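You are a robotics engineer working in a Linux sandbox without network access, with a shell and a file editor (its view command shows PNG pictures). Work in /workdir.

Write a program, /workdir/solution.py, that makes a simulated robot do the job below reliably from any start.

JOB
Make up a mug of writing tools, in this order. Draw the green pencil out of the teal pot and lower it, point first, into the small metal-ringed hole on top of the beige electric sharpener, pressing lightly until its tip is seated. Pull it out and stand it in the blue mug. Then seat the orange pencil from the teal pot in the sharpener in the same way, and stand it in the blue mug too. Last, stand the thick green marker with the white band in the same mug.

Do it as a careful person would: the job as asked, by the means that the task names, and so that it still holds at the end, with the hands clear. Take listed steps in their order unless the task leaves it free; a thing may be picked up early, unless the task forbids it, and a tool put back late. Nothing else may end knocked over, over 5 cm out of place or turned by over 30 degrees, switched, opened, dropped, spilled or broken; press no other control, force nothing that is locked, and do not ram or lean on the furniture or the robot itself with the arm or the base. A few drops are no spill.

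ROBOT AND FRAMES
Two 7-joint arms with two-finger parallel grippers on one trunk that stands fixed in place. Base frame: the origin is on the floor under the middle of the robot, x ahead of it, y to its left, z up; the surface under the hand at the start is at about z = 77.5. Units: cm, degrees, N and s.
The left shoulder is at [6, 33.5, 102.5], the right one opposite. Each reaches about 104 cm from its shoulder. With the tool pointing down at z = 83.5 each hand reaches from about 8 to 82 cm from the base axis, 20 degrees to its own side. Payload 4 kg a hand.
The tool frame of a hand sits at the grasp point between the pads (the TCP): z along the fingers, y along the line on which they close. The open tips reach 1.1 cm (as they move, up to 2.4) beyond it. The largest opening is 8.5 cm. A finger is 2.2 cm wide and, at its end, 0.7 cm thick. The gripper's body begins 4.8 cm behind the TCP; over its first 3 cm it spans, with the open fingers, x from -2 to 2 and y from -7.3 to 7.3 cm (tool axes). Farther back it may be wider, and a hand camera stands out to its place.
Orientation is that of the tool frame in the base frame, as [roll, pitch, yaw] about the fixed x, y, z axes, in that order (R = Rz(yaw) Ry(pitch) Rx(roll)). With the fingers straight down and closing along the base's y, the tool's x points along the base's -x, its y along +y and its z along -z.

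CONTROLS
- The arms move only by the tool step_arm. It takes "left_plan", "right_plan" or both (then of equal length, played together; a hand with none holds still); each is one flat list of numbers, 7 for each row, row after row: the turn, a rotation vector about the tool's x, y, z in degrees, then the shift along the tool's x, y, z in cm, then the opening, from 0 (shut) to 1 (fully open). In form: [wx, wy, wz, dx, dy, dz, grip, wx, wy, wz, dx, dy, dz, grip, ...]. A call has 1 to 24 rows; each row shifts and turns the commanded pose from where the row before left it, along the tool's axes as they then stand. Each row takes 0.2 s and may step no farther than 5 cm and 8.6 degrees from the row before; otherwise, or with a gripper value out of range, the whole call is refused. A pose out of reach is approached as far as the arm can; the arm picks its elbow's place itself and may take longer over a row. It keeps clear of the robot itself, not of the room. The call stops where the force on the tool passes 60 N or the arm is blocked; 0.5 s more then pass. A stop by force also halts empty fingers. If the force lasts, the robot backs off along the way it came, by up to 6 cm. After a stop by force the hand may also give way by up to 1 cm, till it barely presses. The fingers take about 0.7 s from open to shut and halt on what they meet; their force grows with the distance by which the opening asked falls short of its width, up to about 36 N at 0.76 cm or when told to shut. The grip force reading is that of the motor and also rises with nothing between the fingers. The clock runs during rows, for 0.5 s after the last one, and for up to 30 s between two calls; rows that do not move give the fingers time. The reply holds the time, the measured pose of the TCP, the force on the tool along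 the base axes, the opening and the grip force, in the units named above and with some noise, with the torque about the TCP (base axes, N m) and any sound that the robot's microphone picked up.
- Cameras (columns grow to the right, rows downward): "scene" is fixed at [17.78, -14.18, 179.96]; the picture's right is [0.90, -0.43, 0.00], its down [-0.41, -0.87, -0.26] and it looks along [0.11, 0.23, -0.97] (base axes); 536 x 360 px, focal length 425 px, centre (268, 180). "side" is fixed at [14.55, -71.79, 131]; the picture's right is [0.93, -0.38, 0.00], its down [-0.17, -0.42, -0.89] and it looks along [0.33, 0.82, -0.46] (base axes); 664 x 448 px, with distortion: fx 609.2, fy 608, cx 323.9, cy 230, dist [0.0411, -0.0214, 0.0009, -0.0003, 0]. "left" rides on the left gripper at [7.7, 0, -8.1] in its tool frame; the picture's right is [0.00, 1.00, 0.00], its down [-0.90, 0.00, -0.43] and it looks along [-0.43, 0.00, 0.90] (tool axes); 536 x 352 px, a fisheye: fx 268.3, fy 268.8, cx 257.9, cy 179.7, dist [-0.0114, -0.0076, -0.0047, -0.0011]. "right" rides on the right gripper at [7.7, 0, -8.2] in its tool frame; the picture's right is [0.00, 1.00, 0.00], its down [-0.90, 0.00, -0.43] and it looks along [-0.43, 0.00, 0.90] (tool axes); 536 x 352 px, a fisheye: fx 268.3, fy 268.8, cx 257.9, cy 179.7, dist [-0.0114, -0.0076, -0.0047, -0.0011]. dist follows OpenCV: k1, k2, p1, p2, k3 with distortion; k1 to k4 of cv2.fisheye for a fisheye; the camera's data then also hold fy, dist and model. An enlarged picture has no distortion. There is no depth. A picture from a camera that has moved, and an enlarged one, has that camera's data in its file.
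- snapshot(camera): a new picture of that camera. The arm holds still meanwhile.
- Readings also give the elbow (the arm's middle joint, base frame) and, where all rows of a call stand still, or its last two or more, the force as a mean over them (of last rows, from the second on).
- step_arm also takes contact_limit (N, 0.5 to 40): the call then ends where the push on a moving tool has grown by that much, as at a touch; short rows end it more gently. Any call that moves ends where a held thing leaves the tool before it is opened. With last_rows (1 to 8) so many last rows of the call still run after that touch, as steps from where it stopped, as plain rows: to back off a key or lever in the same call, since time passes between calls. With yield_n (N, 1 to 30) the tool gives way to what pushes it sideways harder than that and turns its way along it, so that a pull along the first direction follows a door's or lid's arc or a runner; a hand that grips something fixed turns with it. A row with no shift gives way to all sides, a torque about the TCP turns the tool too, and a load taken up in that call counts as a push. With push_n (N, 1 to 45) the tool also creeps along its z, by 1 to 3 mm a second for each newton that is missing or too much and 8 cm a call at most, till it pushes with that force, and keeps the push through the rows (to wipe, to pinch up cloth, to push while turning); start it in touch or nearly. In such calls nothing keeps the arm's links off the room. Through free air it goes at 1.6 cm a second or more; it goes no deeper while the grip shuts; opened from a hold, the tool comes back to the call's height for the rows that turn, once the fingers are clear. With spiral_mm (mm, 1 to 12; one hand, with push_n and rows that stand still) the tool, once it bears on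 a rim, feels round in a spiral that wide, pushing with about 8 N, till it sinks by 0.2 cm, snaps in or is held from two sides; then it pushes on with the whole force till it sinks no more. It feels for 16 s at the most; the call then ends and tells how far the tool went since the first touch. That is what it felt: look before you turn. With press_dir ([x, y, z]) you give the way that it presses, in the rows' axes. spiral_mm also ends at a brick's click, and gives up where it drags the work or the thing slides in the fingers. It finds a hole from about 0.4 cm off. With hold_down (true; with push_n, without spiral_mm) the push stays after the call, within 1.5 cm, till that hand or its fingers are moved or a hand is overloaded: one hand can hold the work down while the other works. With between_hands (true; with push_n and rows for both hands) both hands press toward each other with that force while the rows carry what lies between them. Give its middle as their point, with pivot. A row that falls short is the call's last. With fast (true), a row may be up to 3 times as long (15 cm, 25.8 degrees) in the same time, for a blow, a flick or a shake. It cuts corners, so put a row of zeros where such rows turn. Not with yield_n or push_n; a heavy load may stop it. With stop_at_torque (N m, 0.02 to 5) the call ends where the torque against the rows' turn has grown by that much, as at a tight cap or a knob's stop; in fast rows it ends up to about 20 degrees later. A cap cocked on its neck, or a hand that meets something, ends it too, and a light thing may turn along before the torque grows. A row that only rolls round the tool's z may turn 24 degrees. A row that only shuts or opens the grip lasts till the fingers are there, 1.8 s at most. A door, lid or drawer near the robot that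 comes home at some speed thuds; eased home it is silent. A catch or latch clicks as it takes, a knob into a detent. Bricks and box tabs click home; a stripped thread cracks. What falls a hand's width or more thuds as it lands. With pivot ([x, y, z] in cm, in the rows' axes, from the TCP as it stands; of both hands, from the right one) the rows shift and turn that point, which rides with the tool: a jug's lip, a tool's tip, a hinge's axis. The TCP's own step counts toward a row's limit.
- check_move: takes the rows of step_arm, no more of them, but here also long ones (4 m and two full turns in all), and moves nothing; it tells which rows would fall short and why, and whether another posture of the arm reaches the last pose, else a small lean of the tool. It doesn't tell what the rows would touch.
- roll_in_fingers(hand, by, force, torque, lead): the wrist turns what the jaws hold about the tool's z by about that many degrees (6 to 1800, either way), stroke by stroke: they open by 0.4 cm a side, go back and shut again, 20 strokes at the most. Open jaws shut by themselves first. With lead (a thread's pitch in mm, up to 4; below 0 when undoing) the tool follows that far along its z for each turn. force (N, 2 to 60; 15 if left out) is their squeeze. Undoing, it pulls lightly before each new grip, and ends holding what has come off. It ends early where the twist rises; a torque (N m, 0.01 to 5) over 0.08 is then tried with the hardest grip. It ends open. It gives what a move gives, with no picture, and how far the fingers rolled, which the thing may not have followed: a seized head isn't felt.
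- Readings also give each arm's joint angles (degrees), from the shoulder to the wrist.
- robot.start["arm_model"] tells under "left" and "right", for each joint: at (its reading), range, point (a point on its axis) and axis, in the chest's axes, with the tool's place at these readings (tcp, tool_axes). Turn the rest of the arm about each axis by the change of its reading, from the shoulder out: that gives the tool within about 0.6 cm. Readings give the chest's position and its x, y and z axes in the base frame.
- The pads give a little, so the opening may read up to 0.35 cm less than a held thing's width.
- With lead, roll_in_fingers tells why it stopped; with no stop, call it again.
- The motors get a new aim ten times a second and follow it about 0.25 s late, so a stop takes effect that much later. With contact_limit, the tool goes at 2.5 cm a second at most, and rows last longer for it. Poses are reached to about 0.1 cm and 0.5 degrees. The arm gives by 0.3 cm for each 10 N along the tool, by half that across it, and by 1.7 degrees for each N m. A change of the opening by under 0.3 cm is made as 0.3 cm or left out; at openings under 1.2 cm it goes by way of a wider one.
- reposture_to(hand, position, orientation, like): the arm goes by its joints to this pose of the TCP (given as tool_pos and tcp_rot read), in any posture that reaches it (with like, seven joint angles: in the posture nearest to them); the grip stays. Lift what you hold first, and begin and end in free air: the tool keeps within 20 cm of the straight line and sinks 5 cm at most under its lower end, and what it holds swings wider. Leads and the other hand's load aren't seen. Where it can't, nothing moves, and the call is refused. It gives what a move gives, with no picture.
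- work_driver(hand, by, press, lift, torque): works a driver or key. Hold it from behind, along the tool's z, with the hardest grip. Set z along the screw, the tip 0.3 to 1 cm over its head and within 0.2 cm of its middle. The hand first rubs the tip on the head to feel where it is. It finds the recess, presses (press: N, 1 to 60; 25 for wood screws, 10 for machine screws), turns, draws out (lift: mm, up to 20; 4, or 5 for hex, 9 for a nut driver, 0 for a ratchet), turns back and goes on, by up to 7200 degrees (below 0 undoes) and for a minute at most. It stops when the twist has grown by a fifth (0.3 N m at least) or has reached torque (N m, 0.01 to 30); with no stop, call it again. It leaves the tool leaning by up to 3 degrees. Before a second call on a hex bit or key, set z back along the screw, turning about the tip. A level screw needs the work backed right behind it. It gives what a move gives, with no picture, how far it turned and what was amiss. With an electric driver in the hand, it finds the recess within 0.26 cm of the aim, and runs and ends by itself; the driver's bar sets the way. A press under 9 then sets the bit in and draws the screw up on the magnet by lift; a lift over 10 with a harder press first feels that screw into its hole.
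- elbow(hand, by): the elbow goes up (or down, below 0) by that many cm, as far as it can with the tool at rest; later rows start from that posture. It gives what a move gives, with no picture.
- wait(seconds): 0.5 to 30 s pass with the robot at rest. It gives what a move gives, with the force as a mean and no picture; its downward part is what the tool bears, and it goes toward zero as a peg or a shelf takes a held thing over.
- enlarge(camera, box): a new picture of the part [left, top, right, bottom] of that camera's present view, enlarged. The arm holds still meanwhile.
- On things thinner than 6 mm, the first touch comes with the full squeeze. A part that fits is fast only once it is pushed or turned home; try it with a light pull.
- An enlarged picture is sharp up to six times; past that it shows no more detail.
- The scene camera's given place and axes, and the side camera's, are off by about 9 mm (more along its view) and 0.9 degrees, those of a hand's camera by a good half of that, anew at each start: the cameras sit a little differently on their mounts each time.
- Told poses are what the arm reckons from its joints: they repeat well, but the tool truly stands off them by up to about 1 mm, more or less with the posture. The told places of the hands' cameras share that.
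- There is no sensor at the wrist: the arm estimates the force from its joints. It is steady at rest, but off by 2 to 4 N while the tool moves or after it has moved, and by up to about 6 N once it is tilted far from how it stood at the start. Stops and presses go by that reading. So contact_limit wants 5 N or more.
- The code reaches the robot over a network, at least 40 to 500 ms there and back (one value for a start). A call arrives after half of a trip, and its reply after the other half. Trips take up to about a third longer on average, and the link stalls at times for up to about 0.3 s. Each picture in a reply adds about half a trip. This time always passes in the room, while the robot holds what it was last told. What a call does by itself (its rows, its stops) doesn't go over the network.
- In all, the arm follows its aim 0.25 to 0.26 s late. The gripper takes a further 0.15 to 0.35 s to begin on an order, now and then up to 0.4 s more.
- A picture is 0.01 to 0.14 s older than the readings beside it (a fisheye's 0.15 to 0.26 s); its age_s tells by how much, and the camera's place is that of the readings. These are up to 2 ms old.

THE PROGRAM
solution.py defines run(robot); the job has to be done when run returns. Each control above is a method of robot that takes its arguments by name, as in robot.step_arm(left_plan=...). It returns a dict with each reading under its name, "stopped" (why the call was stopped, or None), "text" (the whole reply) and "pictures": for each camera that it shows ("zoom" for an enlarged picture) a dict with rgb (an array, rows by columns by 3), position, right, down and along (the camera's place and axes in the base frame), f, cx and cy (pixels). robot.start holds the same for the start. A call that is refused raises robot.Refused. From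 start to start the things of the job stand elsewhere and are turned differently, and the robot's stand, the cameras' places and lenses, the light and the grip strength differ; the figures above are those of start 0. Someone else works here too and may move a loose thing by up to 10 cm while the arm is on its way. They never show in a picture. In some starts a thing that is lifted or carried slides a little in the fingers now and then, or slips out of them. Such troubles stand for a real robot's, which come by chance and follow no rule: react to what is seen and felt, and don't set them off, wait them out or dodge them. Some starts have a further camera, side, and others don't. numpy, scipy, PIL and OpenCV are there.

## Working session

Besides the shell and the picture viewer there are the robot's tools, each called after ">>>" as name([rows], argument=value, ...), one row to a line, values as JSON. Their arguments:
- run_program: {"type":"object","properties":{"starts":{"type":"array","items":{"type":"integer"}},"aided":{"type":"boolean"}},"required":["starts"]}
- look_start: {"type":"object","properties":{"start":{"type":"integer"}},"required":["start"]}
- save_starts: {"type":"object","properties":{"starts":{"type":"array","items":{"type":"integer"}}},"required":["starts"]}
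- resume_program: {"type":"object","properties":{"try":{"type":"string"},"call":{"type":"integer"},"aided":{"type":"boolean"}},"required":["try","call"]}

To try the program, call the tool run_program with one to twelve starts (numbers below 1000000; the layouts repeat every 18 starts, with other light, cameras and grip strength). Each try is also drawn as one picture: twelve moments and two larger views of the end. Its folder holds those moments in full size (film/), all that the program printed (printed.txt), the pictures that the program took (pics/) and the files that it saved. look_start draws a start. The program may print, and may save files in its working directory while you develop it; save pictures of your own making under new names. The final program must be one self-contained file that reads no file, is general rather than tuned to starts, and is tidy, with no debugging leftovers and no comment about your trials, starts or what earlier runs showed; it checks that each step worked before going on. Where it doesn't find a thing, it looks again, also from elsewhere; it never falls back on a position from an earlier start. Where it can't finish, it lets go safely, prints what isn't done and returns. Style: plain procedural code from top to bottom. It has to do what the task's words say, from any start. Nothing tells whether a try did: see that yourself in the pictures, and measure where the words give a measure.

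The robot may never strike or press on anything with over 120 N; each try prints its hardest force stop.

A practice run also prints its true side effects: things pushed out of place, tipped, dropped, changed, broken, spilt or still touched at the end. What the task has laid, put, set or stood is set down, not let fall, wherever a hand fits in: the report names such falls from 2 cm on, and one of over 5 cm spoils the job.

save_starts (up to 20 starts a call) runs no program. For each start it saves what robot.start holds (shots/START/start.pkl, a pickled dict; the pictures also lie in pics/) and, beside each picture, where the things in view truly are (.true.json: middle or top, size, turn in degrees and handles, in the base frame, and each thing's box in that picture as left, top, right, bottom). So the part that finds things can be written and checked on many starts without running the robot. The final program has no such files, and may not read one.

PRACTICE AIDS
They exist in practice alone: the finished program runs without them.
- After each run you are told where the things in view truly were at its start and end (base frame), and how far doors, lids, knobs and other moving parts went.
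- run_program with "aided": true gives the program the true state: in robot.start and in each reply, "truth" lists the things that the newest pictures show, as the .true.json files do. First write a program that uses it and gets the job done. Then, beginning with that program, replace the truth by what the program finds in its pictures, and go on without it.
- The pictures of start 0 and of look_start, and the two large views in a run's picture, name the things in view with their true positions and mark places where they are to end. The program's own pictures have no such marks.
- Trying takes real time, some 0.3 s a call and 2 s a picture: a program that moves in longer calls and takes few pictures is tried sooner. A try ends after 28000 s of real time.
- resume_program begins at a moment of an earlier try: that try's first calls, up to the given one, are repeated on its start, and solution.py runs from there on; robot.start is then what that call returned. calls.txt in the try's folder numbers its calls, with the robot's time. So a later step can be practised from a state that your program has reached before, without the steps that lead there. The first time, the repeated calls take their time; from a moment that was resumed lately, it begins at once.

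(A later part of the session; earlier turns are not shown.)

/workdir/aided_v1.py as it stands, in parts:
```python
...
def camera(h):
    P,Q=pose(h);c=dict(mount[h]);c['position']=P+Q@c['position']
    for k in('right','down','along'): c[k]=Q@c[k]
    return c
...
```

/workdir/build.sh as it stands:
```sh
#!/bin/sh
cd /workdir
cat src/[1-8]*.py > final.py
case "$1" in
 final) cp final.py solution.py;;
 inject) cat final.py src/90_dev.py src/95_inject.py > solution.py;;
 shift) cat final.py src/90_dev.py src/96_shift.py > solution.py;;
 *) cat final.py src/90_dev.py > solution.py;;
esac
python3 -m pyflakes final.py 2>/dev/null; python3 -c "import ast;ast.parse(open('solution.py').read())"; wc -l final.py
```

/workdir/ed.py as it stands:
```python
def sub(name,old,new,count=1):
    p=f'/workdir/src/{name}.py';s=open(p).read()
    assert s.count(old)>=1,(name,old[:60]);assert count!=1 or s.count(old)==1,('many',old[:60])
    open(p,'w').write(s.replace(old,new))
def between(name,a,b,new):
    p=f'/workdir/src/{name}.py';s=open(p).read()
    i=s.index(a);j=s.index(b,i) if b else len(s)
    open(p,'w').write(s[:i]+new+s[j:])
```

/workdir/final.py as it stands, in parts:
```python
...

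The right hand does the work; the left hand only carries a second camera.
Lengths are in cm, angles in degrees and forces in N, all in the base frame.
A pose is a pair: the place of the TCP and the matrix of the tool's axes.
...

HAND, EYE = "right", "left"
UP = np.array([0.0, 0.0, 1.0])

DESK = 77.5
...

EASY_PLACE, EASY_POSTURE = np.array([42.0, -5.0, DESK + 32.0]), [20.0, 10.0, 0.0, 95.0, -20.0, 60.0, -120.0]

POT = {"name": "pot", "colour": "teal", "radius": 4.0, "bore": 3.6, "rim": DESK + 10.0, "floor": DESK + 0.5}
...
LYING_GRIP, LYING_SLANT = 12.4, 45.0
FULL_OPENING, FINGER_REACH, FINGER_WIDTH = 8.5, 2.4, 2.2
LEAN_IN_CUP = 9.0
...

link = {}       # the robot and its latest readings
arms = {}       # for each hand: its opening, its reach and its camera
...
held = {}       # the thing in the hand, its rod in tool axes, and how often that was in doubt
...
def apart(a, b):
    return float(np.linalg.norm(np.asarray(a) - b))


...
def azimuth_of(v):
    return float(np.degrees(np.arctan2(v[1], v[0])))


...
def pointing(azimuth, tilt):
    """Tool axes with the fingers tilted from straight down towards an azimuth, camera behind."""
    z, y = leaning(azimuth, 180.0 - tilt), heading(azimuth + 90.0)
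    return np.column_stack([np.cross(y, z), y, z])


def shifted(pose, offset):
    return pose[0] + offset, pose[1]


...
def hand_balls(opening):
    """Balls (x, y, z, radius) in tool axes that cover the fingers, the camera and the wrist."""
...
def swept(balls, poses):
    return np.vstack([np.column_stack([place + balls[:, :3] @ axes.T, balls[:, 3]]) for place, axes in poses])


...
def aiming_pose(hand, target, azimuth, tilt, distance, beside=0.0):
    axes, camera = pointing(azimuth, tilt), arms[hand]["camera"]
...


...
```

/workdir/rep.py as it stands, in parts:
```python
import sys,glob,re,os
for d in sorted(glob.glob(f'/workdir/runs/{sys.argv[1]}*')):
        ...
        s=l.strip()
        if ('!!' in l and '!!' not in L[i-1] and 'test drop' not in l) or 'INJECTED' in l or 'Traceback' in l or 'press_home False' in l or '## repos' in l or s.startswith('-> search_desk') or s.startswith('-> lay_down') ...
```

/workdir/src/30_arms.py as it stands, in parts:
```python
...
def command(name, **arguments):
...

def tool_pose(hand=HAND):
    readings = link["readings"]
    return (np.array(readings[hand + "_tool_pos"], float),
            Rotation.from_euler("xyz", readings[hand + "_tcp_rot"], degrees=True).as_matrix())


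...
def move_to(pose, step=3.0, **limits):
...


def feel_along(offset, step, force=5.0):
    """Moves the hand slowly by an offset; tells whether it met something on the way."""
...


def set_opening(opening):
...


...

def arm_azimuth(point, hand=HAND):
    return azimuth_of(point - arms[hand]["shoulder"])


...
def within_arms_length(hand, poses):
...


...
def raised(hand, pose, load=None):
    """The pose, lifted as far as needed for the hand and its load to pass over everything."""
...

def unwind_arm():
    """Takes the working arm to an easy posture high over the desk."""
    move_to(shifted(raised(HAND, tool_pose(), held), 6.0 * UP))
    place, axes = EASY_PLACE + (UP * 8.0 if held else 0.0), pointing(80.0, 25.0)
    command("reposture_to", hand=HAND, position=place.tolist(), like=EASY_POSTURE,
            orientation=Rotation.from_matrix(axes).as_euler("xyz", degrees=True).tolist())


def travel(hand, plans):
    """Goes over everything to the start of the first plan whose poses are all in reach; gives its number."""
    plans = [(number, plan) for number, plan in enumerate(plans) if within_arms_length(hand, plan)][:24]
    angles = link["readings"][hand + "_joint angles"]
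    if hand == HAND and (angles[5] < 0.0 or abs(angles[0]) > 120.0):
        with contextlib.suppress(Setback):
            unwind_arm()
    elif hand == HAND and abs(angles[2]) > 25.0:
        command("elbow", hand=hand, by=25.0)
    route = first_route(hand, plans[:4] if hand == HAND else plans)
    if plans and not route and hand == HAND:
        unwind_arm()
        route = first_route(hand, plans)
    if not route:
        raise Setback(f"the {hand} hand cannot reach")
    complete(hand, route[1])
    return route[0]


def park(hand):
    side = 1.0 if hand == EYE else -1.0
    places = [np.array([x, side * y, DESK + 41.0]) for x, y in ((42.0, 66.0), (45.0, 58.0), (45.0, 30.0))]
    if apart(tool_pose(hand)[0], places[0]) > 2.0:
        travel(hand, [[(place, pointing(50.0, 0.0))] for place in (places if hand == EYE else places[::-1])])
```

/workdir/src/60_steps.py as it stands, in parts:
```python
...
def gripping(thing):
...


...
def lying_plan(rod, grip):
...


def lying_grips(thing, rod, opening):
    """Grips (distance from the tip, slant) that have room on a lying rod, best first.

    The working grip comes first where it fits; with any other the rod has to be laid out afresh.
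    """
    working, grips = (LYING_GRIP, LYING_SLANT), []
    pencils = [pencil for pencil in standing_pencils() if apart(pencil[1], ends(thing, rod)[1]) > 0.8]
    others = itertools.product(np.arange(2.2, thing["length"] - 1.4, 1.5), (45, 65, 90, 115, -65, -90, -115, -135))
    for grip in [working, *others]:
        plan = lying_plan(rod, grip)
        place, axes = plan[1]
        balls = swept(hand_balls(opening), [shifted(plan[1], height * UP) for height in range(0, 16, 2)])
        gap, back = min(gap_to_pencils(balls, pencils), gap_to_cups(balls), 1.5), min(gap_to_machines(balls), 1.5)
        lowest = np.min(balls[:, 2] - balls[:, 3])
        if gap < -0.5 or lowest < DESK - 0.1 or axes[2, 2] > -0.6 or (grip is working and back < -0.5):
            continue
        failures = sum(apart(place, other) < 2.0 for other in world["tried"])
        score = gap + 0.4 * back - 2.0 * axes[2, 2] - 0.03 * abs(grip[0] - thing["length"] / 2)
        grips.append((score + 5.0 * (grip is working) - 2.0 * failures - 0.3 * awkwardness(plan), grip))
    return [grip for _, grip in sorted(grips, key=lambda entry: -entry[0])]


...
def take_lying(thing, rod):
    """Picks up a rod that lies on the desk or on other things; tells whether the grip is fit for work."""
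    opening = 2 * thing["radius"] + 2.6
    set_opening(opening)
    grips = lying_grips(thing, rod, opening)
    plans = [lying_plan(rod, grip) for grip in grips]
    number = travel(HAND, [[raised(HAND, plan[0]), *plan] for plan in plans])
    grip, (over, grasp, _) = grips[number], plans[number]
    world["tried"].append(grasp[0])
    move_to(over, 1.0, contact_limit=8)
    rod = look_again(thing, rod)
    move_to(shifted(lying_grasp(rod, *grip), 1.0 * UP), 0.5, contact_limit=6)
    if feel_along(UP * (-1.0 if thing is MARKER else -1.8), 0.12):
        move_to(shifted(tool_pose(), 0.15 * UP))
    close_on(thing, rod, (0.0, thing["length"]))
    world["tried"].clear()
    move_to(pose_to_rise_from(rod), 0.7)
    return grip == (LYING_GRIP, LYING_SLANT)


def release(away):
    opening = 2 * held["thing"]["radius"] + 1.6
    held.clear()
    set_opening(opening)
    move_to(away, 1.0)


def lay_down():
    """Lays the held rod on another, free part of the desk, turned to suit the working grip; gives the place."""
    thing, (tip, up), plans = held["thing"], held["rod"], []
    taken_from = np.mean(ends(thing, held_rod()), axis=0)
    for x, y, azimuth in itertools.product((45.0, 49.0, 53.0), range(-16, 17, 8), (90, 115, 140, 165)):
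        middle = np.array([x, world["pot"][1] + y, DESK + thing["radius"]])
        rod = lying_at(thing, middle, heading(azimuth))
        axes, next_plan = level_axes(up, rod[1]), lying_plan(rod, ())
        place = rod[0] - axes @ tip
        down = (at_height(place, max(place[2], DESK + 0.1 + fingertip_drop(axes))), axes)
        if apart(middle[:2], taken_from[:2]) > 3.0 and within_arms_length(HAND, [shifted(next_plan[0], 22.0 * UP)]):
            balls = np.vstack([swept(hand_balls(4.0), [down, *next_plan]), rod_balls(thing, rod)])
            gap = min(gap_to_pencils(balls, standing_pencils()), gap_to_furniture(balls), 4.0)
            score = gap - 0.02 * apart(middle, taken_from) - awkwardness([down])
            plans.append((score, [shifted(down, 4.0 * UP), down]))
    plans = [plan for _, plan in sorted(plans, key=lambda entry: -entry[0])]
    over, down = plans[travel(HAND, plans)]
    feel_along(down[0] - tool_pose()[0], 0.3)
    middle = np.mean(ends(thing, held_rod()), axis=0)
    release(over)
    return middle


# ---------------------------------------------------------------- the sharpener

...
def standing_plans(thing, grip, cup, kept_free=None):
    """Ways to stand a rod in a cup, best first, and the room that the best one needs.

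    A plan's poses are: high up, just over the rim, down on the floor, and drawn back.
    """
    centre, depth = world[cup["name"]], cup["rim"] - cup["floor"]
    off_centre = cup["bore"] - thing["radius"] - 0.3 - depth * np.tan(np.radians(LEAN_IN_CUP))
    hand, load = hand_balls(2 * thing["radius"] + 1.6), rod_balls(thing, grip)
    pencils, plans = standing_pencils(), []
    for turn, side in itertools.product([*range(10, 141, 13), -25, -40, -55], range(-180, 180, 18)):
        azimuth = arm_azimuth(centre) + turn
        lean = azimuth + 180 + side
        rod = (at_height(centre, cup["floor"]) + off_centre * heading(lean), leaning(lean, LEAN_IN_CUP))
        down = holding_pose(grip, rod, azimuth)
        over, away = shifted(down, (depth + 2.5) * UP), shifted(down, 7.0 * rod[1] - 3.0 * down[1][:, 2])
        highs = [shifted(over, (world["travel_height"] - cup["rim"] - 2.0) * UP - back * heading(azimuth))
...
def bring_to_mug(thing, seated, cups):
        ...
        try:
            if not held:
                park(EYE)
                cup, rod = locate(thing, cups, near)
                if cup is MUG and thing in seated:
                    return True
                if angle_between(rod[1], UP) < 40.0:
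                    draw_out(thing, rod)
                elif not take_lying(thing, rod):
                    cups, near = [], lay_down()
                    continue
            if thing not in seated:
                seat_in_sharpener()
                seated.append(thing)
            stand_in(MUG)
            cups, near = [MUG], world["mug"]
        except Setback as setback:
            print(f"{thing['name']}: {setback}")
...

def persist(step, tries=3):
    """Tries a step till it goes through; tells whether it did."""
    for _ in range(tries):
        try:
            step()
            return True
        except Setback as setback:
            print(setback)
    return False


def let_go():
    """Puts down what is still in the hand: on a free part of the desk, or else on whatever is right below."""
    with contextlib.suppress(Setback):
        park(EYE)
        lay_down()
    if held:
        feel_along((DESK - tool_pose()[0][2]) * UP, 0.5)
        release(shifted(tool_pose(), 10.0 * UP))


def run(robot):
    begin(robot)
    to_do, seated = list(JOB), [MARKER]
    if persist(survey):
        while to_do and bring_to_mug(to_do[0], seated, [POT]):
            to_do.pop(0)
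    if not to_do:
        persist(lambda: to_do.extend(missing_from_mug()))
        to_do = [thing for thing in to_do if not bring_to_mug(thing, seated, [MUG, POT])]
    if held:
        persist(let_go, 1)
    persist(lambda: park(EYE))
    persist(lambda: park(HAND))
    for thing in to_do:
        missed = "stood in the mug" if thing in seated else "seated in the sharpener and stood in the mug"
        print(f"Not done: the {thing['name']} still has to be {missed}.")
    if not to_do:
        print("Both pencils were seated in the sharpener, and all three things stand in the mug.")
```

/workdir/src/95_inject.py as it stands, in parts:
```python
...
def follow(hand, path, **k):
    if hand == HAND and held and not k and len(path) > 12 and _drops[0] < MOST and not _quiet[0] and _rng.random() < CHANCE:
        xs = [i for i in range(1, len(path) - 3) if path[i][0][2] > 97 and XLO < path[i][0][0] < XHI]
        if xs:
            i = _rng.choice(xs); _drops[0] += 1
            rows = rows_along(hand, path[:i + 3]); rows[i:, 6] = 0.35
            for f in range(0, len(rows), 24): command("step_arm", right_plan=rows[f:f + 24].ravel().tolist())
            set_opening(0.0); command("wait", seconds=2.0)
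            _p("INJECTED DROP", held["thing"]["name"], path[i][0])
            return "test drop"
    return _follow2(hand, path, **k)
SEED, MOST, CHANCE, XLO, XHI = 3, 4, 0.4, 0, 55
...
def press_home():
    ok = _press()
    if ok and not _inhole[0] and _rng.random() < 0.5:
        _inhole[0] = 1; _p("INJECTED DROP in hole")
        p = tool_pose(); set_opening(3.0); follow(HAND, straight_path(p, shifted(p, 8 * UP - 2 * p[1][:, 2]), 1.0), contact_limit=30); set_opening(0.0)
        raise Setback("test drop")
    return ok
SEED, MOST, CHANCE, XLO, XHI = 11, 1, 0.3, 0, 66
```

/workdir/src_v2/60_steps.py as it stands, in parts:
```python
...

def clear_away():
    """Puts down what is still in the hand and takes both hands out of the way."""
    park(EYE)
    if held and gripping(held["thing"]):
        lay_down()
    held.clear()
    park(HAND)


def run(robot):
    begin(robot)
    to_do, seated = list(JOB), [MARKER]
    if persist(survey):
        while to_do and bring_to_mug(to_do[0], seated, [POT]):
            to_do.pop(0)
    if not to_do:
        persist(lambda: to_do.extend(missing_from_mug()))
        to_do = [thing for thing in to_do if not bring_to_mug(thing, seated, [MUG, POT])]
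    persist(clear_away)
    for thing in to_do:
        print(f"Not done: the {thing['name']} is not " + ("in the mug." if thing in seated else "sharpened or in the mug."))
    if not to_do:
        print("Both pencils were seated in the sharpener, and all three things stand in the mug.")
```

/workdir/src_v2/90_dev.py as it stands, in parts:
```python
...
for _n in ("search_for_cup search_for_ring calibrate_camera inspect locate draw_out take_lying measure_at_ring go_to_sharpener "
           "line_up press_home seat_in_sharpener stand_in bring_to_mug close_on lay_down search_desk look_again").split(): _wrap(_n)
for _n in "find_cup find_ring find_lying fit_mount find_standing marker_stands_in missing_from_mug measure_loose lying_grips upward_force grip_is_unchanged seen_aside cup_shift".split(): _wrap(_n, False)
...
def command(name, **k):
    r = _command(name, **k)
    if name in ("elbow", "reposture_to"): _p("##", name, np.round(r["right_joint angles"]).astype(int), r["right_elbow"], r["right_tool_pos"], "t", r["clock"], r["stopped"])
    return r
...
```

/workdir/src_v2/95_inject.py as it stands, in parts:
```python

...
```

View /workdir/v/a.png

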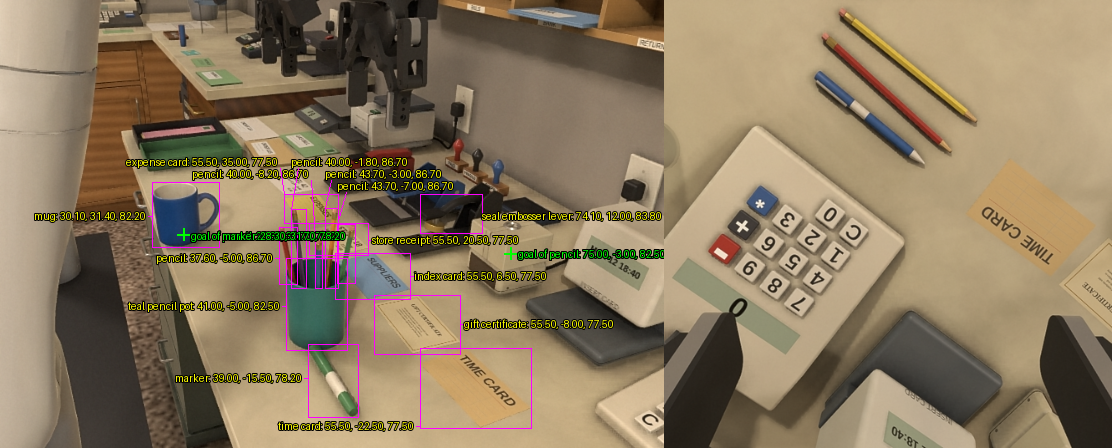

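```bash
cd /workdir && rm -rf src_v3 && cp -r src src_v3 && python3 - <<'E'
from ed import *
import re
sub('10_head','''The right hand does the work; the left hand only carries a second camera.
''','''The right hand does the work. The left hand carries a second camera, and
fetches a thing that has come to lie beyond the right hand's reach.
''')
sub('10_head','''HAND, EYE = "right", "left"
''','')
sub('10_head','''EASY_PLACE, EASY_POSTURE = np.array([42.0, -5.0, DESK + 32.0]), [20.0, 10.0, 0.0, 95.0, -20.0, 60.0, -120.0]
''','''PARKING = {"left": [(42.0, 66.0), (45.0, 58.0), (45.0, 30.0)], "right": [(45.0, -45.0), (45.0, -30.0)]}
''')
sub('10_head','''link = {}   ''','''worker, watcher = "right", "left"
link = {}   ''')
between('30_arms','def unwind_arm','def travel','''def unwind_arm():
    """Takes the working arm to an easy posture high over the desk."""
    move_to(shifted(raised(worker, tool_pose(), held), 6.0 * UP))
    place = np.array([42.0, 0.15 * arms[worker]["shoulder"][1], DESK + (40.0 if held else 32.0)])
    azimuth = arm_azimuth(place)
    command("reposture_to", hand=worker, position=place.tolist(),
            orientation=Rotation.from_matrix(pointing(azimuth + 42.0, 25.0)).as_euler("xyz", degrees=True).tolist(),
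            like=[azimuth - 18.0, 10.0, 0.0, 95.0, -20.0, 60.0, -120.0])


''')
between('30_arms','def park','','''def park(hand):
    places = [np.array([x, y, DESK + 41.0]) for x, y in PARKING[hand]]
    if apart(tool_pose(hand)[0], places[0]) > 2.0:
        travel(hand, [[(place, pointing(50.0, 0.0))] for place in places])


def swap_hands():
    global worker, watcher
    worker, watcher = watcher, worker
''')
sub('30_arms','''def tool_pose(hand=HAND):
    readings = link["readings"]
''','''def tool_pose(hand=None):
    readings, hand = link["readings"], hand or worker
''')
sub('30_arms','''def arm_azimuth(point, hand=HAND):
    return azimuth_of(point - arms[hand]["shoulder"])''','''def arm_azimuth(point):
    return azimuth_of(point - arms[worker]["shoulder"])''')
sub('60_steps','''def lay_down():
    """Lays the held rod on another, free part of the desk, turned to suit the working grip; gives the place."""''','''def lay_down():
    """Lays the held rod on a free part of the desk, turned to suit the right hand's working grip; gives the place."""''')
sub('60_steps','''        if apart(middle[:2], taken_from[:2]) > 3.0 and within_arms_length(HAND, [shifted(next_plan[0], 22.0 * UP)]):''','''        if apart(middle[:2], taken_from[:2]) > 3.0 and within_arms_length("right", [shifted(next_plan[0], 22.0 * UP)]):''')
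# move let_go up, add fetch
s=open('src/60_steps.py').read()
i=s.index('def let_go():'); j=s.index('def run(robot):')
s=s[:i]+s[j:]
k=s.index('# ---------------------------------------------------------------- the sharpener')
s=s[:k]+'''def let_go():
    """Puts down what is still in the hand: on a free part of the desk, or else on whatever is right below."""
    if held and gripping(held["thing"]):
        with contextlib.suppress(Setback):
            park(watcher)
            lay_down()
    if held and gripping(held["thing"]):
        feel_along((DESK - tool_pose()[0][2]) * UP, 0.5)
        release(shifted(tool_pose(), 10.0 * UP))
    held.clear()


def suits_other_hand(thing, rod):
    """Whether the watching hand can take a lying rod in far more ways than the working hand."""
    plans = [lying_plan(rod, grip) for grip in lying_grips(thing, rod)]
    ways = {hand: sum(within_arms_length(hand, [raised(hand, plan[0]), *plan]) for plan in plans) for hand in arms}
    return ways[watcher] > 3 * ways[worker]


def fetch(thing, rod):
    """Has the other hand lay a far rod out for the working hand; gives the place."""
    park(worker)
    swap_hands()
    try:
        take_lying(thing, rod)
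        return lay_down()
    finally:
        persist(let_go, 1)
        swap_hands()


'''+s[k:]
open('src/60_steps.py','w').write(s)
between('60_steps','def persist(step','def run(robot)','')
sub('30_arms','def tool_pose(','''def persist(step, tries=3):
    """Tries a step till it goes through; tells whether it did."""
    for _ in range(tries):
        try:
            step()
            return True
        except Setback as setback:
            print(setback)
    return False


def tool_pose(''')
sub('60_steps','''    if held:
        persist(let_go, 1)
''','''    persist(let_go, 1)
''')
sub('60_steps','''                elif not take_lying(thing, rod):
''','''                elif suits_other_hand(thing, rod):
                    cups, near = [], fetch(thing, rod)
                    continue
                elif not take_lying(thing, rod):
''')
sub('60_steps','def lying_grips(thing, rod, opening):','def lying_grips(thing, rod):')
sub('60_steps','''balls = swept(hand_balls(opening), [shifted(plan[1], height * UP) for height in range(0, 16, 2)])''','''balls = swept(hand, [shifted(plan[1], height * UP) for height in range(0, 16, 2)])''')
sub('60_steps','''    working, grips = (LYING_GRIP, LYING_SLANT), []
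''','''    working, hand, grips = (LYING_GRIP, LYING_SLANT), hand_balls(2 * thing["radius"] + LYING_PLAY), []
''')
sub('60_steps','''    opening = 2 * thing["radius"] + 2.6
    set_opening(opening)
    grips = lying_grips(thing, rod, opening)
''','''    set_opening(2 * thing["radius"] + LYING_PLAY)
    grips = lying_grips(thing, rod)
''')
sub('10_head','''FULL_OPENING, FINGER_REACH''','''# How much wider than a rod the fingers stand to take it off the desk, and to let it go.
LYING_PLAY, RELEASE_PLAY = 2.6, 1.6
FULL_OPENING, FINGER_REACH''')
sub('60_steps','''2 * held["thing"]["radius"] + 1.6''','''2 * held["thing"]["radius"] + RELEASE_PLAY''')
sub('60_steps','''hand_balls(2 * thing["radius"] + 1.6)''','''hand_balls(2 * thing["radius"] + RELEASE_PLAY)''')
import glob
for p in glob.glob('src/*.py'):
    s=open(p).read(); s=re.sub(r'\bHAND\b','worker',s); s=re.sub(r'\bEYE\b','watcher',s); open(p,'w').write(s)
sub('90_dev','close_on lay_down','close_on fetch lay_down')
sub('90_dev','''np.round(r["right_joint angles"]).astype(int), r["right_elbow"], r["right_tool_pos"]''','''np.round(r[k["hand"] + "_joint angles"]).astype(int), r[k["hand"] + "_tool_pos"]''')
E
sed -i "s/s.startswith('-> lay_down')/s.startswith('-> lay_down') or s.startswith('fetch')/" rep.py
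./build.sh inject; awk 'length>120{print FILENAME": "FNR": "$0}' src/[1-6]*.py; python3 -c "import pyflakes" ; grep -n "=worker\|= worker" src/[1-6]*.py
```

```text
1393 final.py
src/50_looking.py: 30:     poses = [aiming_pose(worker, target, arm_azimuth(target) + turn + aside, tilt + flatter, distance, 13.0 * bool(held))
src/30_arms.py:122:    poses = [start] + [raised(hand, pose, held if hand == worker else None) for pose in poses] + [goal]
src/30_arms.py:149:    command("reposture_to", hand=worker, position=place.tolist(),
src/30_arms.py:158:    if hand == worker and (angles[5] < 0.0 or abs(angles[0]) > 120.0):
src/30_arms.py:161:    elif hand == worker and abs(angles[2]) > 25.0:
src/30_arms.py:163:    route = first_route(hand, plans[:4] if hand == worker else plans)
src/30_arms.py:164:    if plans and not route and hand == worker:Traceback (most recent call last):
  File "<string>", line 1, in <module>
    import pyflakes
ModuleNotFoundError: No module named 'pyflakes'
```

```bash
cd /workdir && python3 - <<'E'
from ed import *
sub('50_looking','''    poses = [aiming_pose(worker, target, arm_azimuth(target) + turn + aside, tilt + flatter, distance, 13.0 * bool(held))
             for flatter, aside in choices]''','''    azimuth, beside = arm_azimuth(target) + turn, 13.0 if held else 0.0
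    poses = [aiming_pose(worker, target, azimuth + aside, tilt + flatter, distance, beside)
             for flatter, aside in choices]''')
between('60_steps','def let_go','def suits_other_hand','''def clear_away():
    """Parks the working hand. What it holds is put on a free part of the desk, or else on what is right below."""
    if held and gripping(held["thing"]):
        with contextlib.suppress(Setback):
            lay_down()
    if held and gripping(held["thing"]):
        feel_along((DESK - tool_pose()[0][2]) * UP, 0.5)
        release(shifted(tool_pose(), 10.0 * UP))
    held.clear()
    park(worker)
    set_opening(FULL_OPENING)


''')
sub('60_steps','''        persist(let_go, 1)
        swap_hands()''','''        persist(clear_away)
        swap_hands()''')
sub('60_steps','''    persist(let_go, 1)
    persist(lambda: park(watcher))
    persist(lambda: park(worker))
''','''    persist(lambda: park(watcher))
    persist(clear_away)
''')
sub('95_inject','XLO < path[i][0][0] < XHI]','XLO < path[i][0][0] < XHI and path[i][0][1] > YLO]')
sub('95_inject','_rng.random() < 0.5:','_rng.random() < HOLE:')
sub('95_inject','SEED, MOST, CHANCE, XLO, XHI = 11, 1, 0.3, 0, 66','SEED, MOST, CHANCE, XLO, XHI, YLO, HOLE = 12, 2, 0.8, 42, 66, 8, 0')
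sub('95_inject','if hand == worker and held','if hand == "right" and held')
E
./build.sh inject; awk 'length>120{print FILENAME": "FNR}' src/[1-6]*.py; cat > lint.py <<'E'
import ast,builtins,re
src=open('/workdir/final.py').read(); t=ast.parse(src)
top=set()
for n in t.body:
    if isinstance(n,(ast.FunctionDef,ast.ClassDef)): top.add(n.name)
    elif isinstance(n,ast.Assign): top|={x.id for g in n.targets for x in ast.walk(g) if isinstance(x,ast.Name)}
    elif isinstance(n,(ast.Import,ast.ImportFrom)): top|={(a.asname or a.name) for a in n.names}
loads=[x.id for x in ast.walk(t) if isinstance(x,ast.Name) and isinstance(x.ctx,ast.Load)]
print('unused top',[n for n in top if n not in loads and n!='run'])
for f in t.body:
    if isinstance(f,ast.FunctionDef):
        st={x.id for x in ast.walk(f) if isinstance(x,ast.Name) and isinstance(x.ctx,ast.Store)}|{a.arg for x in ast.walk(f) if isinstance(x,ast.arguments) for a in x.args+([x.vararg] if x.vararg else [])+([x.kwarg] if x.kwarg else [])}|{x.name for x in ast.walk(f) if isinstance(x,ast.FunctionDef) and x is not f}|{x.name for x in ast.walk(f) if isinstance(x,ast.ExceptHandler) and x.name}
        ld={x.id for x in ast.walk(f) if isinstance(x,ast.Name) and isinstance(x.ctx,ast.Load)}
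        u=ld-st-top-set(dir(builtins)); v=st-ld-{'_'}; sh=(st&top)
        if u or v or sh: print(f.name,'undefined',u,'unused',v,'shadows',sh)
E
python3 lint.py
```

```text
1394 final.py
unused top []
swap_hands undefined set() unused set() shadows {'watcher', 'worker'}
trace_rod undefined set() unused set() shadows {'ends'}
```

>>> run_program(starts=[0,3,6,13], aided=true)

```text
start 0: the program ran to its end; ended at 717 s after 531 calls; force stops 0; side effects: pencil was dropped, not set down; pencil was dropped, not set down; picture: runs/016_start0/film.png
truly, at the start (base frame, cm): pencil middle [43.7, -7.0, 86.7], turned -36.0 degrees; pencil sharpener hole top [75.0, -3.0, 82.5], turned -90.0 degrees; mug blue top [28.3, 31.7, 78.2], turned -10.0 degrees; pencil middle [43.7, -3.0, 86.7], turned 36.0 degrees; marker middle [39.0, -15.5, 78.2], turned 180.0 degrees; pencil middle [40.0, -8.2, 86.7], turned -108.0 degrees; pencil middle [37.6, -5.0, 86.7], turned 180.0 degrees; pencil middle [40.0, -1.8, 86.7], turned 108.0 degrees; teal pencil pot middle [41.0, -5.0, 82.5], turned 180.0 degrees; store receipt middle [55.5, 20.5, 77.5], turned -88.0 degrees; mug middle [30.1, 31.4, 82.2], turned -10.0 degrees; index card middle [55.5, 6.5, 77.5], turned -90.0 degrees; time card middle [55.5, -22.5, 77.5], turned -87.0 degrees; gift certificate middle [55.5, -8.0, 77.5], turned -92.0 degrees; expense card middle [55.5, 35.0, 77.5], turned -93.0 degrees; seal embosser lever middle [74.1, 12.0, 83.8], turned to -0.0 degrees (shut 0.0, open 11.0)
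truly, at the end (base frame, cm): pencil middle [25.2, 31.6, 86.9], turned -124.0 degrees; pencil sharpener hole top [75.0, -3.0, 82.5], turned -90.0 degrees; mug blue top [28.3, 31.7, 78.2], turned -10.0 degrees; pencil middle [27.2, 28.7, 86.9], turned 118.0 degrees; marker middle [30.5, 31.9, 84.7], turned 162.0 degrees; parcel middle [37.0, -58.0, 81.0], turned -95.0 degrees; pencil middle [51.8, -43.0, 77.8], turned 2.0 degrees; out tray middle [39.0, 74.0, 79.0], turned 0.0 degrees; pencil middle [55.2, -43.0, 77.8], turned 178.0 degrees; pen middle [58.2, -43.0, 77.9], turned 0.0 degrees; thick envelope middle [58.0, 69.0, 77.8], turned -94.0 degrees
truly, parts that move: seal embosser lever turns from 0 (shut) to 11 (open) degrees: -0 at the start, -0 to -0 on the way, -0 at the end; adding machine four key slides from 0 (shut) to 3 (open) mm: -0 at the start, -0 to -0 on the way, -0 at the end; adding machine seven key slides from 0 (shut) to 3 (open) mm: -0 at the start, -0 to -0 on the way, -0 at the end; adding machine one key slides from 0 (shut) to 3 (open) mm: -0 at the start, -0 to -0 on the way, -0 at the end; adding machine clear key slides from 0 (shut) to 3 (open) mm: -0 at the start, -0 to -0 on the way, -0 at the end; adding machine five key slides from 0 (shut) to 3 (open) mm: -0 at the start, -0 to -0 on the way, -0 at the end; hole punch lever turns from 0 (shut) to 11 (open) degrees: -0 at the start, -0 to -0 on the way, -0 at the end; adding machine zero key slides from 0 (shut) to 3 (open) mm: -0 at the start, -0 to -0 on the way, -0 at the end
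green pencil: test drop
orange pencil: test drop
Both pencils were seated in the sharpener, and all three things stand in the mug.

start 3: the program ran to its end; ended at 1168 s after 932 calls; force stops 0; side effects: marker was dropped, not set down; pencil was dropped, not set down; pencil was dropped, not set down; picture: runs/016_start3/film.png
truly, at the start (base frame, cm): pencil middle [38.7, -7.0, 86.7], turned -36.0 degrees; pencil sharpener hole top [70.0, -3.0, 82.5], turned -90.0 degrees; mug blue top [33.1, 29.9, 78.2], turned -102.0 degrees; pencil middle [38.7, -3.0, 86.7], turned 36.0 degrees; marker middle [34.0, -15.5, 78.2], turned 180.0 degrees; pencil middle [35.0, -1.8, 86.7], turned 108.0 degrees; time card middle [50.5, -22.5, 77.5], turned -87.0 degrees; pencil middle [35.0, -8.2, 86.7], turned -108.0 degrees; pencil middle [32.6, -5.0, 86.7], turned 180.0 degrees; mug middle [32.7, 28.1, 82.2], turned -102.0 degrees; store receipt middle [50.5, 20.5, 77.5], turned -88.0 degrees; index card middle [50.5, 6.5, 77.5], turned -90.0 degrees; adding machine clear key middle [63.4, -37.4, 80.2], slid to -0.0 (shut 0.0, open 0.3); pencil middle [46.8, -43.0, 77.8], turned 2.0 degrees; teal pencil pot middle [36.0, -5.0, 82.5], turned 180.0 degrees; pencil middle [50.2, -43.0, 77.8], turned 178.0 degrees
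truly, at the end (base frame, cm): pencil middle [32.0, 27.7, 85.8], turned -68.0 degrees; pencil sharpener hole top [70.0, -3.0, 82.5], turned -90.0 degrees; mug blue top [33.1, 29.9, 78.2], turned -102.0 degrees; pencil middle [33.0, 27.2, 86.1], turned 38.0 degrees; marker middle [33.9, 29.3, 84.1], turned -98.0 degrees; pencil middle [46.8, -43.0, 77.8], turned 2.0 degrees; pencil middle [50.2, -43.0, 77.8], turned 178.0 degrees; pen middle [53.2, -43.0, 77.9], turned 0.0 degrees; parcel middle [32.0, -58.0, 81.0], turned -95.0 degrees; out tray middle [34.0, 74.0, 79.0], turned 0.0 degrees; thick envelope middle [53.0, 69.0, 77.8], turned -94.0 degrees; adding machine zero key middle [63.4, -40.5, 80.2], slid to -0.0 (shut 0.0, open 0.3); adding machine clear key middle [63.4, -37.4, 80.2], slid to -0.0 (shut 0.0, open 0.3); adding machine three key middle [66.4, -43.6, 80.9], slid to -0.0 (shut 0.0, open 0.3); adding machine total key middle [66.4, -46.7, 80.9], slid to -0.0 (shut 0.0, open 0.3); adding machine two key middle [66.4, -40.5, 80.9], slid to -0.0 (shut 0.0, open 0.3)
truly, parts that move: adding machine clear key slides from 0 (shut) to 3 (open) mm: -0 at the start, -0 to -0 on the way, -0 at the end; adding machine one key slides from 0 (shut) to 3 (open) mm: -0 at the start, -0 to -0 on the way, -0 at the end; adding machine zero key slides from 0 (shut) to 3 (open) mm: -0 at the start, -0 to -0 on the way, -0 at the end; adding machine two key slides from 0 (shut) to 3 (open) mm: -0 at the start, -0 to -0 on the way, -0 at the end; seal embosser lever turns from 0 (shut) to 11 (open) degrees: -0 at the start, -0 to -0 on the way, -0 at the end; adding machine four key slides from 0 (shut) to 3 (open) mm: -0 at the start, -0 to -0 on the way, -0 at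 the end; adding machine seven key slides from 0 (shut) to 3 (open) mm: -0 at the start, -0 to -0 on the way, -0 at the end; hole punch lever turns from 0 (shut) to 11 (open) degrees: -0 at the start, -0 to -0 on the way, -0 at the end
green pencil: test drop
orange pencil: test drop
marker: the marker left the fingers
marker: stopped in row 1 (right hand): the held thing left the tool; the commanded pose is now the measured one
Both pencils were seated in the sharpener, and all three things stand in the mug.

start 6: the program ran to its end; ended at 831 s after 603 calls; force stops 0; side effects: pencil was dropped, not set down; picture: runs/016_start6/film.png
truly, at the start (base frame, cm): pencil middle [38.7, -7.0, 86.7], turned -36.0 degrees; pencil sharpener hole top [70.0, -3.0, 82.5], turned -90.0 degrees; mug blue top [37.2, 38.5, 78.2], turned -37.0 degrees; pencil middle [38.7, -3.0, 86.7], turned 36.0 degrees; marker middle [34.0, -15.5, 78.2], turned 180.0 degrees; pencil middle [35.0, -8.2, 86.7], turned -108.0 degrees; time card middle [50.5, -22.5, 77.5], turned -87.0 degrees; gift certificate middle [50.5, -8.0, 77.5], turned -92.0 degrees; pencil middle [32.6, -5.0, 86.7], turned 180.0 degrees; pencil middle [35.0, -1.8, 86.7], turned 108.0 degrees; teal pencil pot middle [36.0, -5.0, 82.5], turned 180.0 degrees; pencil sharpener middle [70.0, -3.0, 82.5], turned -90.0 degrees; adding machine clear key middle [63.4, -37.4, 80.2], slid to -0.0 (shut 0.0, open 0.3); time stamp clock middle [75.5, -19.0, 85.5], turned -90.0 degrees; adding machine one key middle [66.4, -37.4, 80.9], slid to -0.0 (shut 0.0, open 0.3); adding machine four key middle [69.4, -37.4, 81.6], slid to -0.0 (shut 0.0, open 0.3)
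truly, at the end (base frame, cm): pencil middle [39.4, 40.7, 87.0], turned -14.0 degrees; pencil sharpener hole top [70.0, -3.0, 82.5], turned -90.0 degrees; mug blue top [37.2, 38.5, 78.2], turned -37.0 degrees; pencil middle [35.0, 40.7, 86.9], turned 19.0 degrees; marker middle [36.0, 36.5, 84.7], turned 88.0 degrees; pencil middle [46.8, -43.0, 77.8], turned 2.0 degrees; pencil middle [50.2, -43.0, 77.8], turned 178.0 degrees; pen middle [53.2, -43.0, 77.9], turned 0.0 degrees; out tray middle [34.0, 74.0, 79.0], turned 0.0 degrees; parcel middle [32.0, -58.0, 81.0], turned -95.0 degrees; thick envelope middle [53.0, 69.0, 77.8], turned -94.0 degrees; adding machine zero key middle [63.4, -40.5, 80.2], slid to -0.0 (shut 0.0, open 0.3); adding machine clear key middle [63.4, -37.4, 80.2], slid to -0.0 (shut 0.0, open 0.3); adding machine three key middle [66.4, -43.6, 80.9], slid to -0.0 (shut 0.0, open 0.3); adding machine total key middle [66.4, -46.7, 80.9], slid to -0.0 (shut 0.0, open 0.3); adding machine two key middle [66.4, -40.5, 80.9], slid to -0.0 (shut 0.0, open 0.3)
truly, parts that move: adding machine clear key slides from 0 (shut) to 3 (open) mm: -0 at the start, -0 to -0 on the way, -0 at the end; adding machine one key slides from 0 (shut) to 3 (open) mm: -0 at the start, -0 to -0 on the way, -0 at the end; adding machine four key slides from 0 (shut) to 3 (open) mm: -0 at the start, -0 to -0 on the way, -0 at the end; adding machine zero key slides from 0 (shut) to 3 (open) mm: -0 at the start, -0 to -0 on the way, -0 at the end; seal embosser lever turns from 0 (shut) to 11 (open) degrees: -0 at the start, -0 to -0 on the way, -0 at the end; adding machine seven key slides from 0 (shut) to 3 (open) mm: -0 at the start, -0 to -0 on the way, -0 at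 the end; hole punch lever turns from 0 (shut) to 11 (open) degrees: -0 at the start, -0 to -0 on the way, -0 at the end; stapler lever turns from 0 (shut) to 11 (open) degrees: -0 at the start, -0 to -0 on the way, -0 at the end
green pencil: test drop
green pencil: test drop
marker: the marker seemed to have slid and was measured again
Both pencils were seated in the sharpener, and all three things stand in the mug.

start 13: the program ran to its end; ended at 1366 s after 867 calls; force stops 0; side effects: pencil was dropped, not set down; picture: runs/016_start13/film.png
truly, at the start (base frame, cm): pencil middle [38.7, -2.0, 86.7], turned -36.0 degrees; mug blue top [33.3, 42.7, 78.2], turned -93.0 degrees; pencil middle [38.7, 2.0, 86.7], turned 36.0 degrees; marker middle [34.0, -10.5, 78.2], turned 180.0 degrees; pencil middle [35.0, -3.2, 86.7], turned -108.0 degrees; pencil middle [32.6, 0.0, 86.7], turned 180.0 degrees; pencil middle [35.0, 3.2, 86.7], turned 108.0 degrees; teal pencil pot middle [36.0, 0.0, 82.5], turned 180.0 degrees; gift certificate middle [50.5, -3.0, 77.5], turned -92.0 degrees; time card middle [50.5, -17.5, 77.5], turned -87.0 degrees; index card middle [50.5, 11.5, 77.5], turned -90.0 degrees; pencil sharpener middle [70.0, 2.0, 82.5], turned -90.0 degrees; store receipt middle [50.5, 25.5, 77.5], turned -88.0 degrees; mug middle [33.2, 40.9, 82.2], turned -93.0 degrees; adding machine clear key middle [63.4, -32.4, 80.2], slid to -0.0 (shut 0.0, open 0.3); time stamp clock middle [75.5, -14.0, 85.5], turned -90.0 degrees
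truly, at the end (base frame, cm): pencil middle [30.3, 43.6, 86.9], turned -84.0 degrees; pencil middle [31.0, 40.6, 86.9], turned 62.0 degrees; marker middle [35.3, 41.4, 84.7], turned 117.0 degrees; parcel middle [32.0, -53.0, 81.0], turned -95.0 degrees; pencil middle [46.8, -38.0, 77.8], turned 2.0 degrees; pencil middle [50.2, -38.0, 77.8], turned 178.0 degrees; pen middle [53.2, -38.0, 77.9], turned 0.0 degrees; thick envelope middle [53.0, 74.0, 77.8], turned -94.0 degrees; out tray middle [34.0, 79.0, 79.0], turned 0.0 degrees; fuel receipt middle [51.0, 54.0, 77.5], turned -86.0 degrees; adding machine total key middle [66.4, -41.7, 80.9], slid to -0.0 (shut 0.0, open 0.3); adding machine zero key middle [63.4, -35.5, 80.2], slid to -0.0 (shut 0.0, open 0.3); adding machine three key middle [66.4, -38.6, 80.9], slid to -0.0 (shut 0.0, open 0.3); adding machine two key middle [66.4, -35.5, 80.9], slid to -0.0 (shut 0.0, open 0.3); adding machine clear key middle [63.4, -32.4, 80.2], slid to -0.0 (shut 0.0, open 0.3); adding machine plus key middle [69.4, -41.7, 81.6], slid to -0.0 (shut 0.0, open 0.3)
truly, parts that move: adding machine clear key slides from 0 (shut) to 3 (open) mm: -0 at the start, -0 to -0 on the way, -0 at the end; adding machine one key slides from 0 (shut) to 3 (open) mm: -0 at the start, -0 to -0 on the way, -0 at the end; seal embosser lever turns from 0 (shut) to 11 (open) degrees: -0 at the start, -0 to -0 on the way, -0 at the end; adding machine four key slides from 0 (shut) to 3 (open) mm: -0 at the start, -0 to -0 on the way, -0 at the end; adding machine seven key slides from 0 (shut) to 3 (open) mm: -0 at the start, -0 to -0 on the way, -0 at the end; adding machine five key slides from 0 (shut) to 3 (open) mm: -0 at the start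, -0 to -0 on the way, -0 at the end; adding machine two key slides from 0 (shut) to 3 (open) mm: -0 at the start, -0 to -0 on the way, -0 at the end; adding machine eight key slides from 0 (shut) to 3 (open) mm: -0 at the start, -0 to -0 on the way, -0 at the end
orange pencil: test drop
orange pencil: test drop
orange pencil: the orange pencil seemed to have slid and was measured again
green pencil: the green pencil is not where it was
Both pencils were seated in the sharpener, and all three things stand in the mug.
```

```bash
cd /workdir && python3 rep.py 016 2>&1 | head -150
```

```text
== 016_start0 looks 105 unreach 3 presses 2 | Both pencils were seated in the sharpener, and all three things stand 
   143 INJECTED DROP green pencil [ 56.51   9.7  113.08]
   191 -> search_desk [[51.4  12.19 77.6 ] [-0.71  0.7  -0.  ]]
   211 -> take_lying False
   217 -> lay_down [44.93 10.9  78.09]
   241 -> search_desk [[53.42  8.8  77.56] [-0.96  0.28 -0.01]]
   261 -> take_lying True
   394 INJECTED DROP orange pencil [ 51.36  12.47 113.39]
   441 -> search_desk [[50.22 10.99 77.76] [-0.99  0.11 -0.01]]
   461 -> take_lying True
   519 -> search_desk [[39.17 -8.59 78.25] [-0. -1.  0.]]
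   539 -> take_lying True
== 016_start13 looks 174 unreach 12 presses 2 | Both pencils were seated in the sharpener, and all three things stand 
   261 INJECTED DROP orange pencil [ 59.18  11.47 113.04]
   311 -> search_desk [[54.44 13.59 77.71] [-0.9   0.43  0.  ]]
   331 -> take_lying True
   334 INJECTED DROP orange pencil [ 42.52  20.34 101.75]
   388 -> search_desk [[50.51 16.32 77.65] [-0.88  0.47 -0.01]]
   410 -> take_lying False
   417 -> lay_down [45.   15.77 77.97]
   439 -> search_desk [[53.31 13.33 77.67] [-0.96  0.27  0.01]]
   459 -> take_lying True
   475 !! stand_in Setback('the orange pencil seemed to have slid and was measured again')
   533 -> search_desk [[34.04 -3.92 78.25] [-0. -1.  0.]]
   553 -> take_lying True
   692 -> search_desk [[32.62 45.91 77.88] [0.16 0.99 0.  ]]
   695 fetch green pencil [[32.62 45.91 77.88] [0.16 0.99 0.  ]]
   707 !! look_again Setback('the green pencil is not where it was')
   712 !! fetch Setback('the green pencil is not where it was')
   813 ## reposture_to [  20    9   -4   93  -22   65 -117] [42.03, -4.98, 109.52] t 1228.9 None
== 016_start3 looks 188 unreach 1 presses 2 | Both pencils were seated in the sharpener, and all three things stand 
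   132 INJECTED DROP green pencil [ 46.15  16.1  113.06]
   183 -> search_desk [[43.99 20.06 78.  ] [-0.05  1.   -0.  ]]
   203 -> take_lying False
   209 -> lay_down [ 49.03 -21.61  77.97]
   230 -> search_desk [[ 49.06 -30.61  77.78] [-0.  1.  0.]]
   250 -> take_lying True
   382 INJECTED DROP orange pencil [ 52.55  10.54 113.19]
   432 -> search_desk [[50.6  12.1  77.88] [-0.73  0.69 -0.01]]
   452 -> take_lying False
   458 -> lay_down [ 48.98 -21.41  77.91]
   478 -> search_desk [[ 49.22 -30.21  77.68] [-0.01  1.    0.  ]]
   498 -> take_lying True
   556 -> search_desk [[34.1  -8.75 78.25] [-0. -1.  0.]]
   577 -> take_lying True
   582 !! grip_is_unchanged Setback('the marker left the fingers')
   587 !! inspect Setback('stopped in row 1 (right hand): the held thing left the tool; the commanded pose is now the measured one')
   848 ## reposture_to [  19    9   -6   94  -22   65 -118] [41.97, -5.0, 109.46] t 1060.0 None
== 016_start6 looks 115 unreach 2 presses 2 | Both pencils were seated in the sharpener, and all three things stand 
   143 INJECTED DROP green pencil [ 48.91  21.51 112.74]
   195 -> search_desk [[45.5  23.56 77.44] [-0.94  0.35  0.  ]]
   198 fetch green pencil [[45.5  23.56 77.44] [-0.94  0.35  0.  ]]
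   219 -> take_lying False
   225 -> lay_down [ 48.97 -13.23  78.01]
   248 -> search_desk [[ 49.01 -22.43  77.71] [-0.  1. -0.]]
   268 -> take_lying True
   271 INJECTED DROP green pencil [ 43.05  19.03 109.22]
   321 -> search_desk [[43.29 27.68 77.71] [ 0.11  0.99 -0.  ]]
   341 -> take_lying False
   347 -> lay_down [ 48.97 -21.14  77.95]
   369 -> search_desk [[ 48.97 -29.94  77.68] [ 0.01  1.   -0.  ]]
   389 -> take_lying True
   567 -> search_desk [[34.08 -8.58 78.25] [-0. -1.  0.]]
   586 -> take_lying True
   602 !! stand_in Setback('the marker seemed to have slid and was measured again')
```

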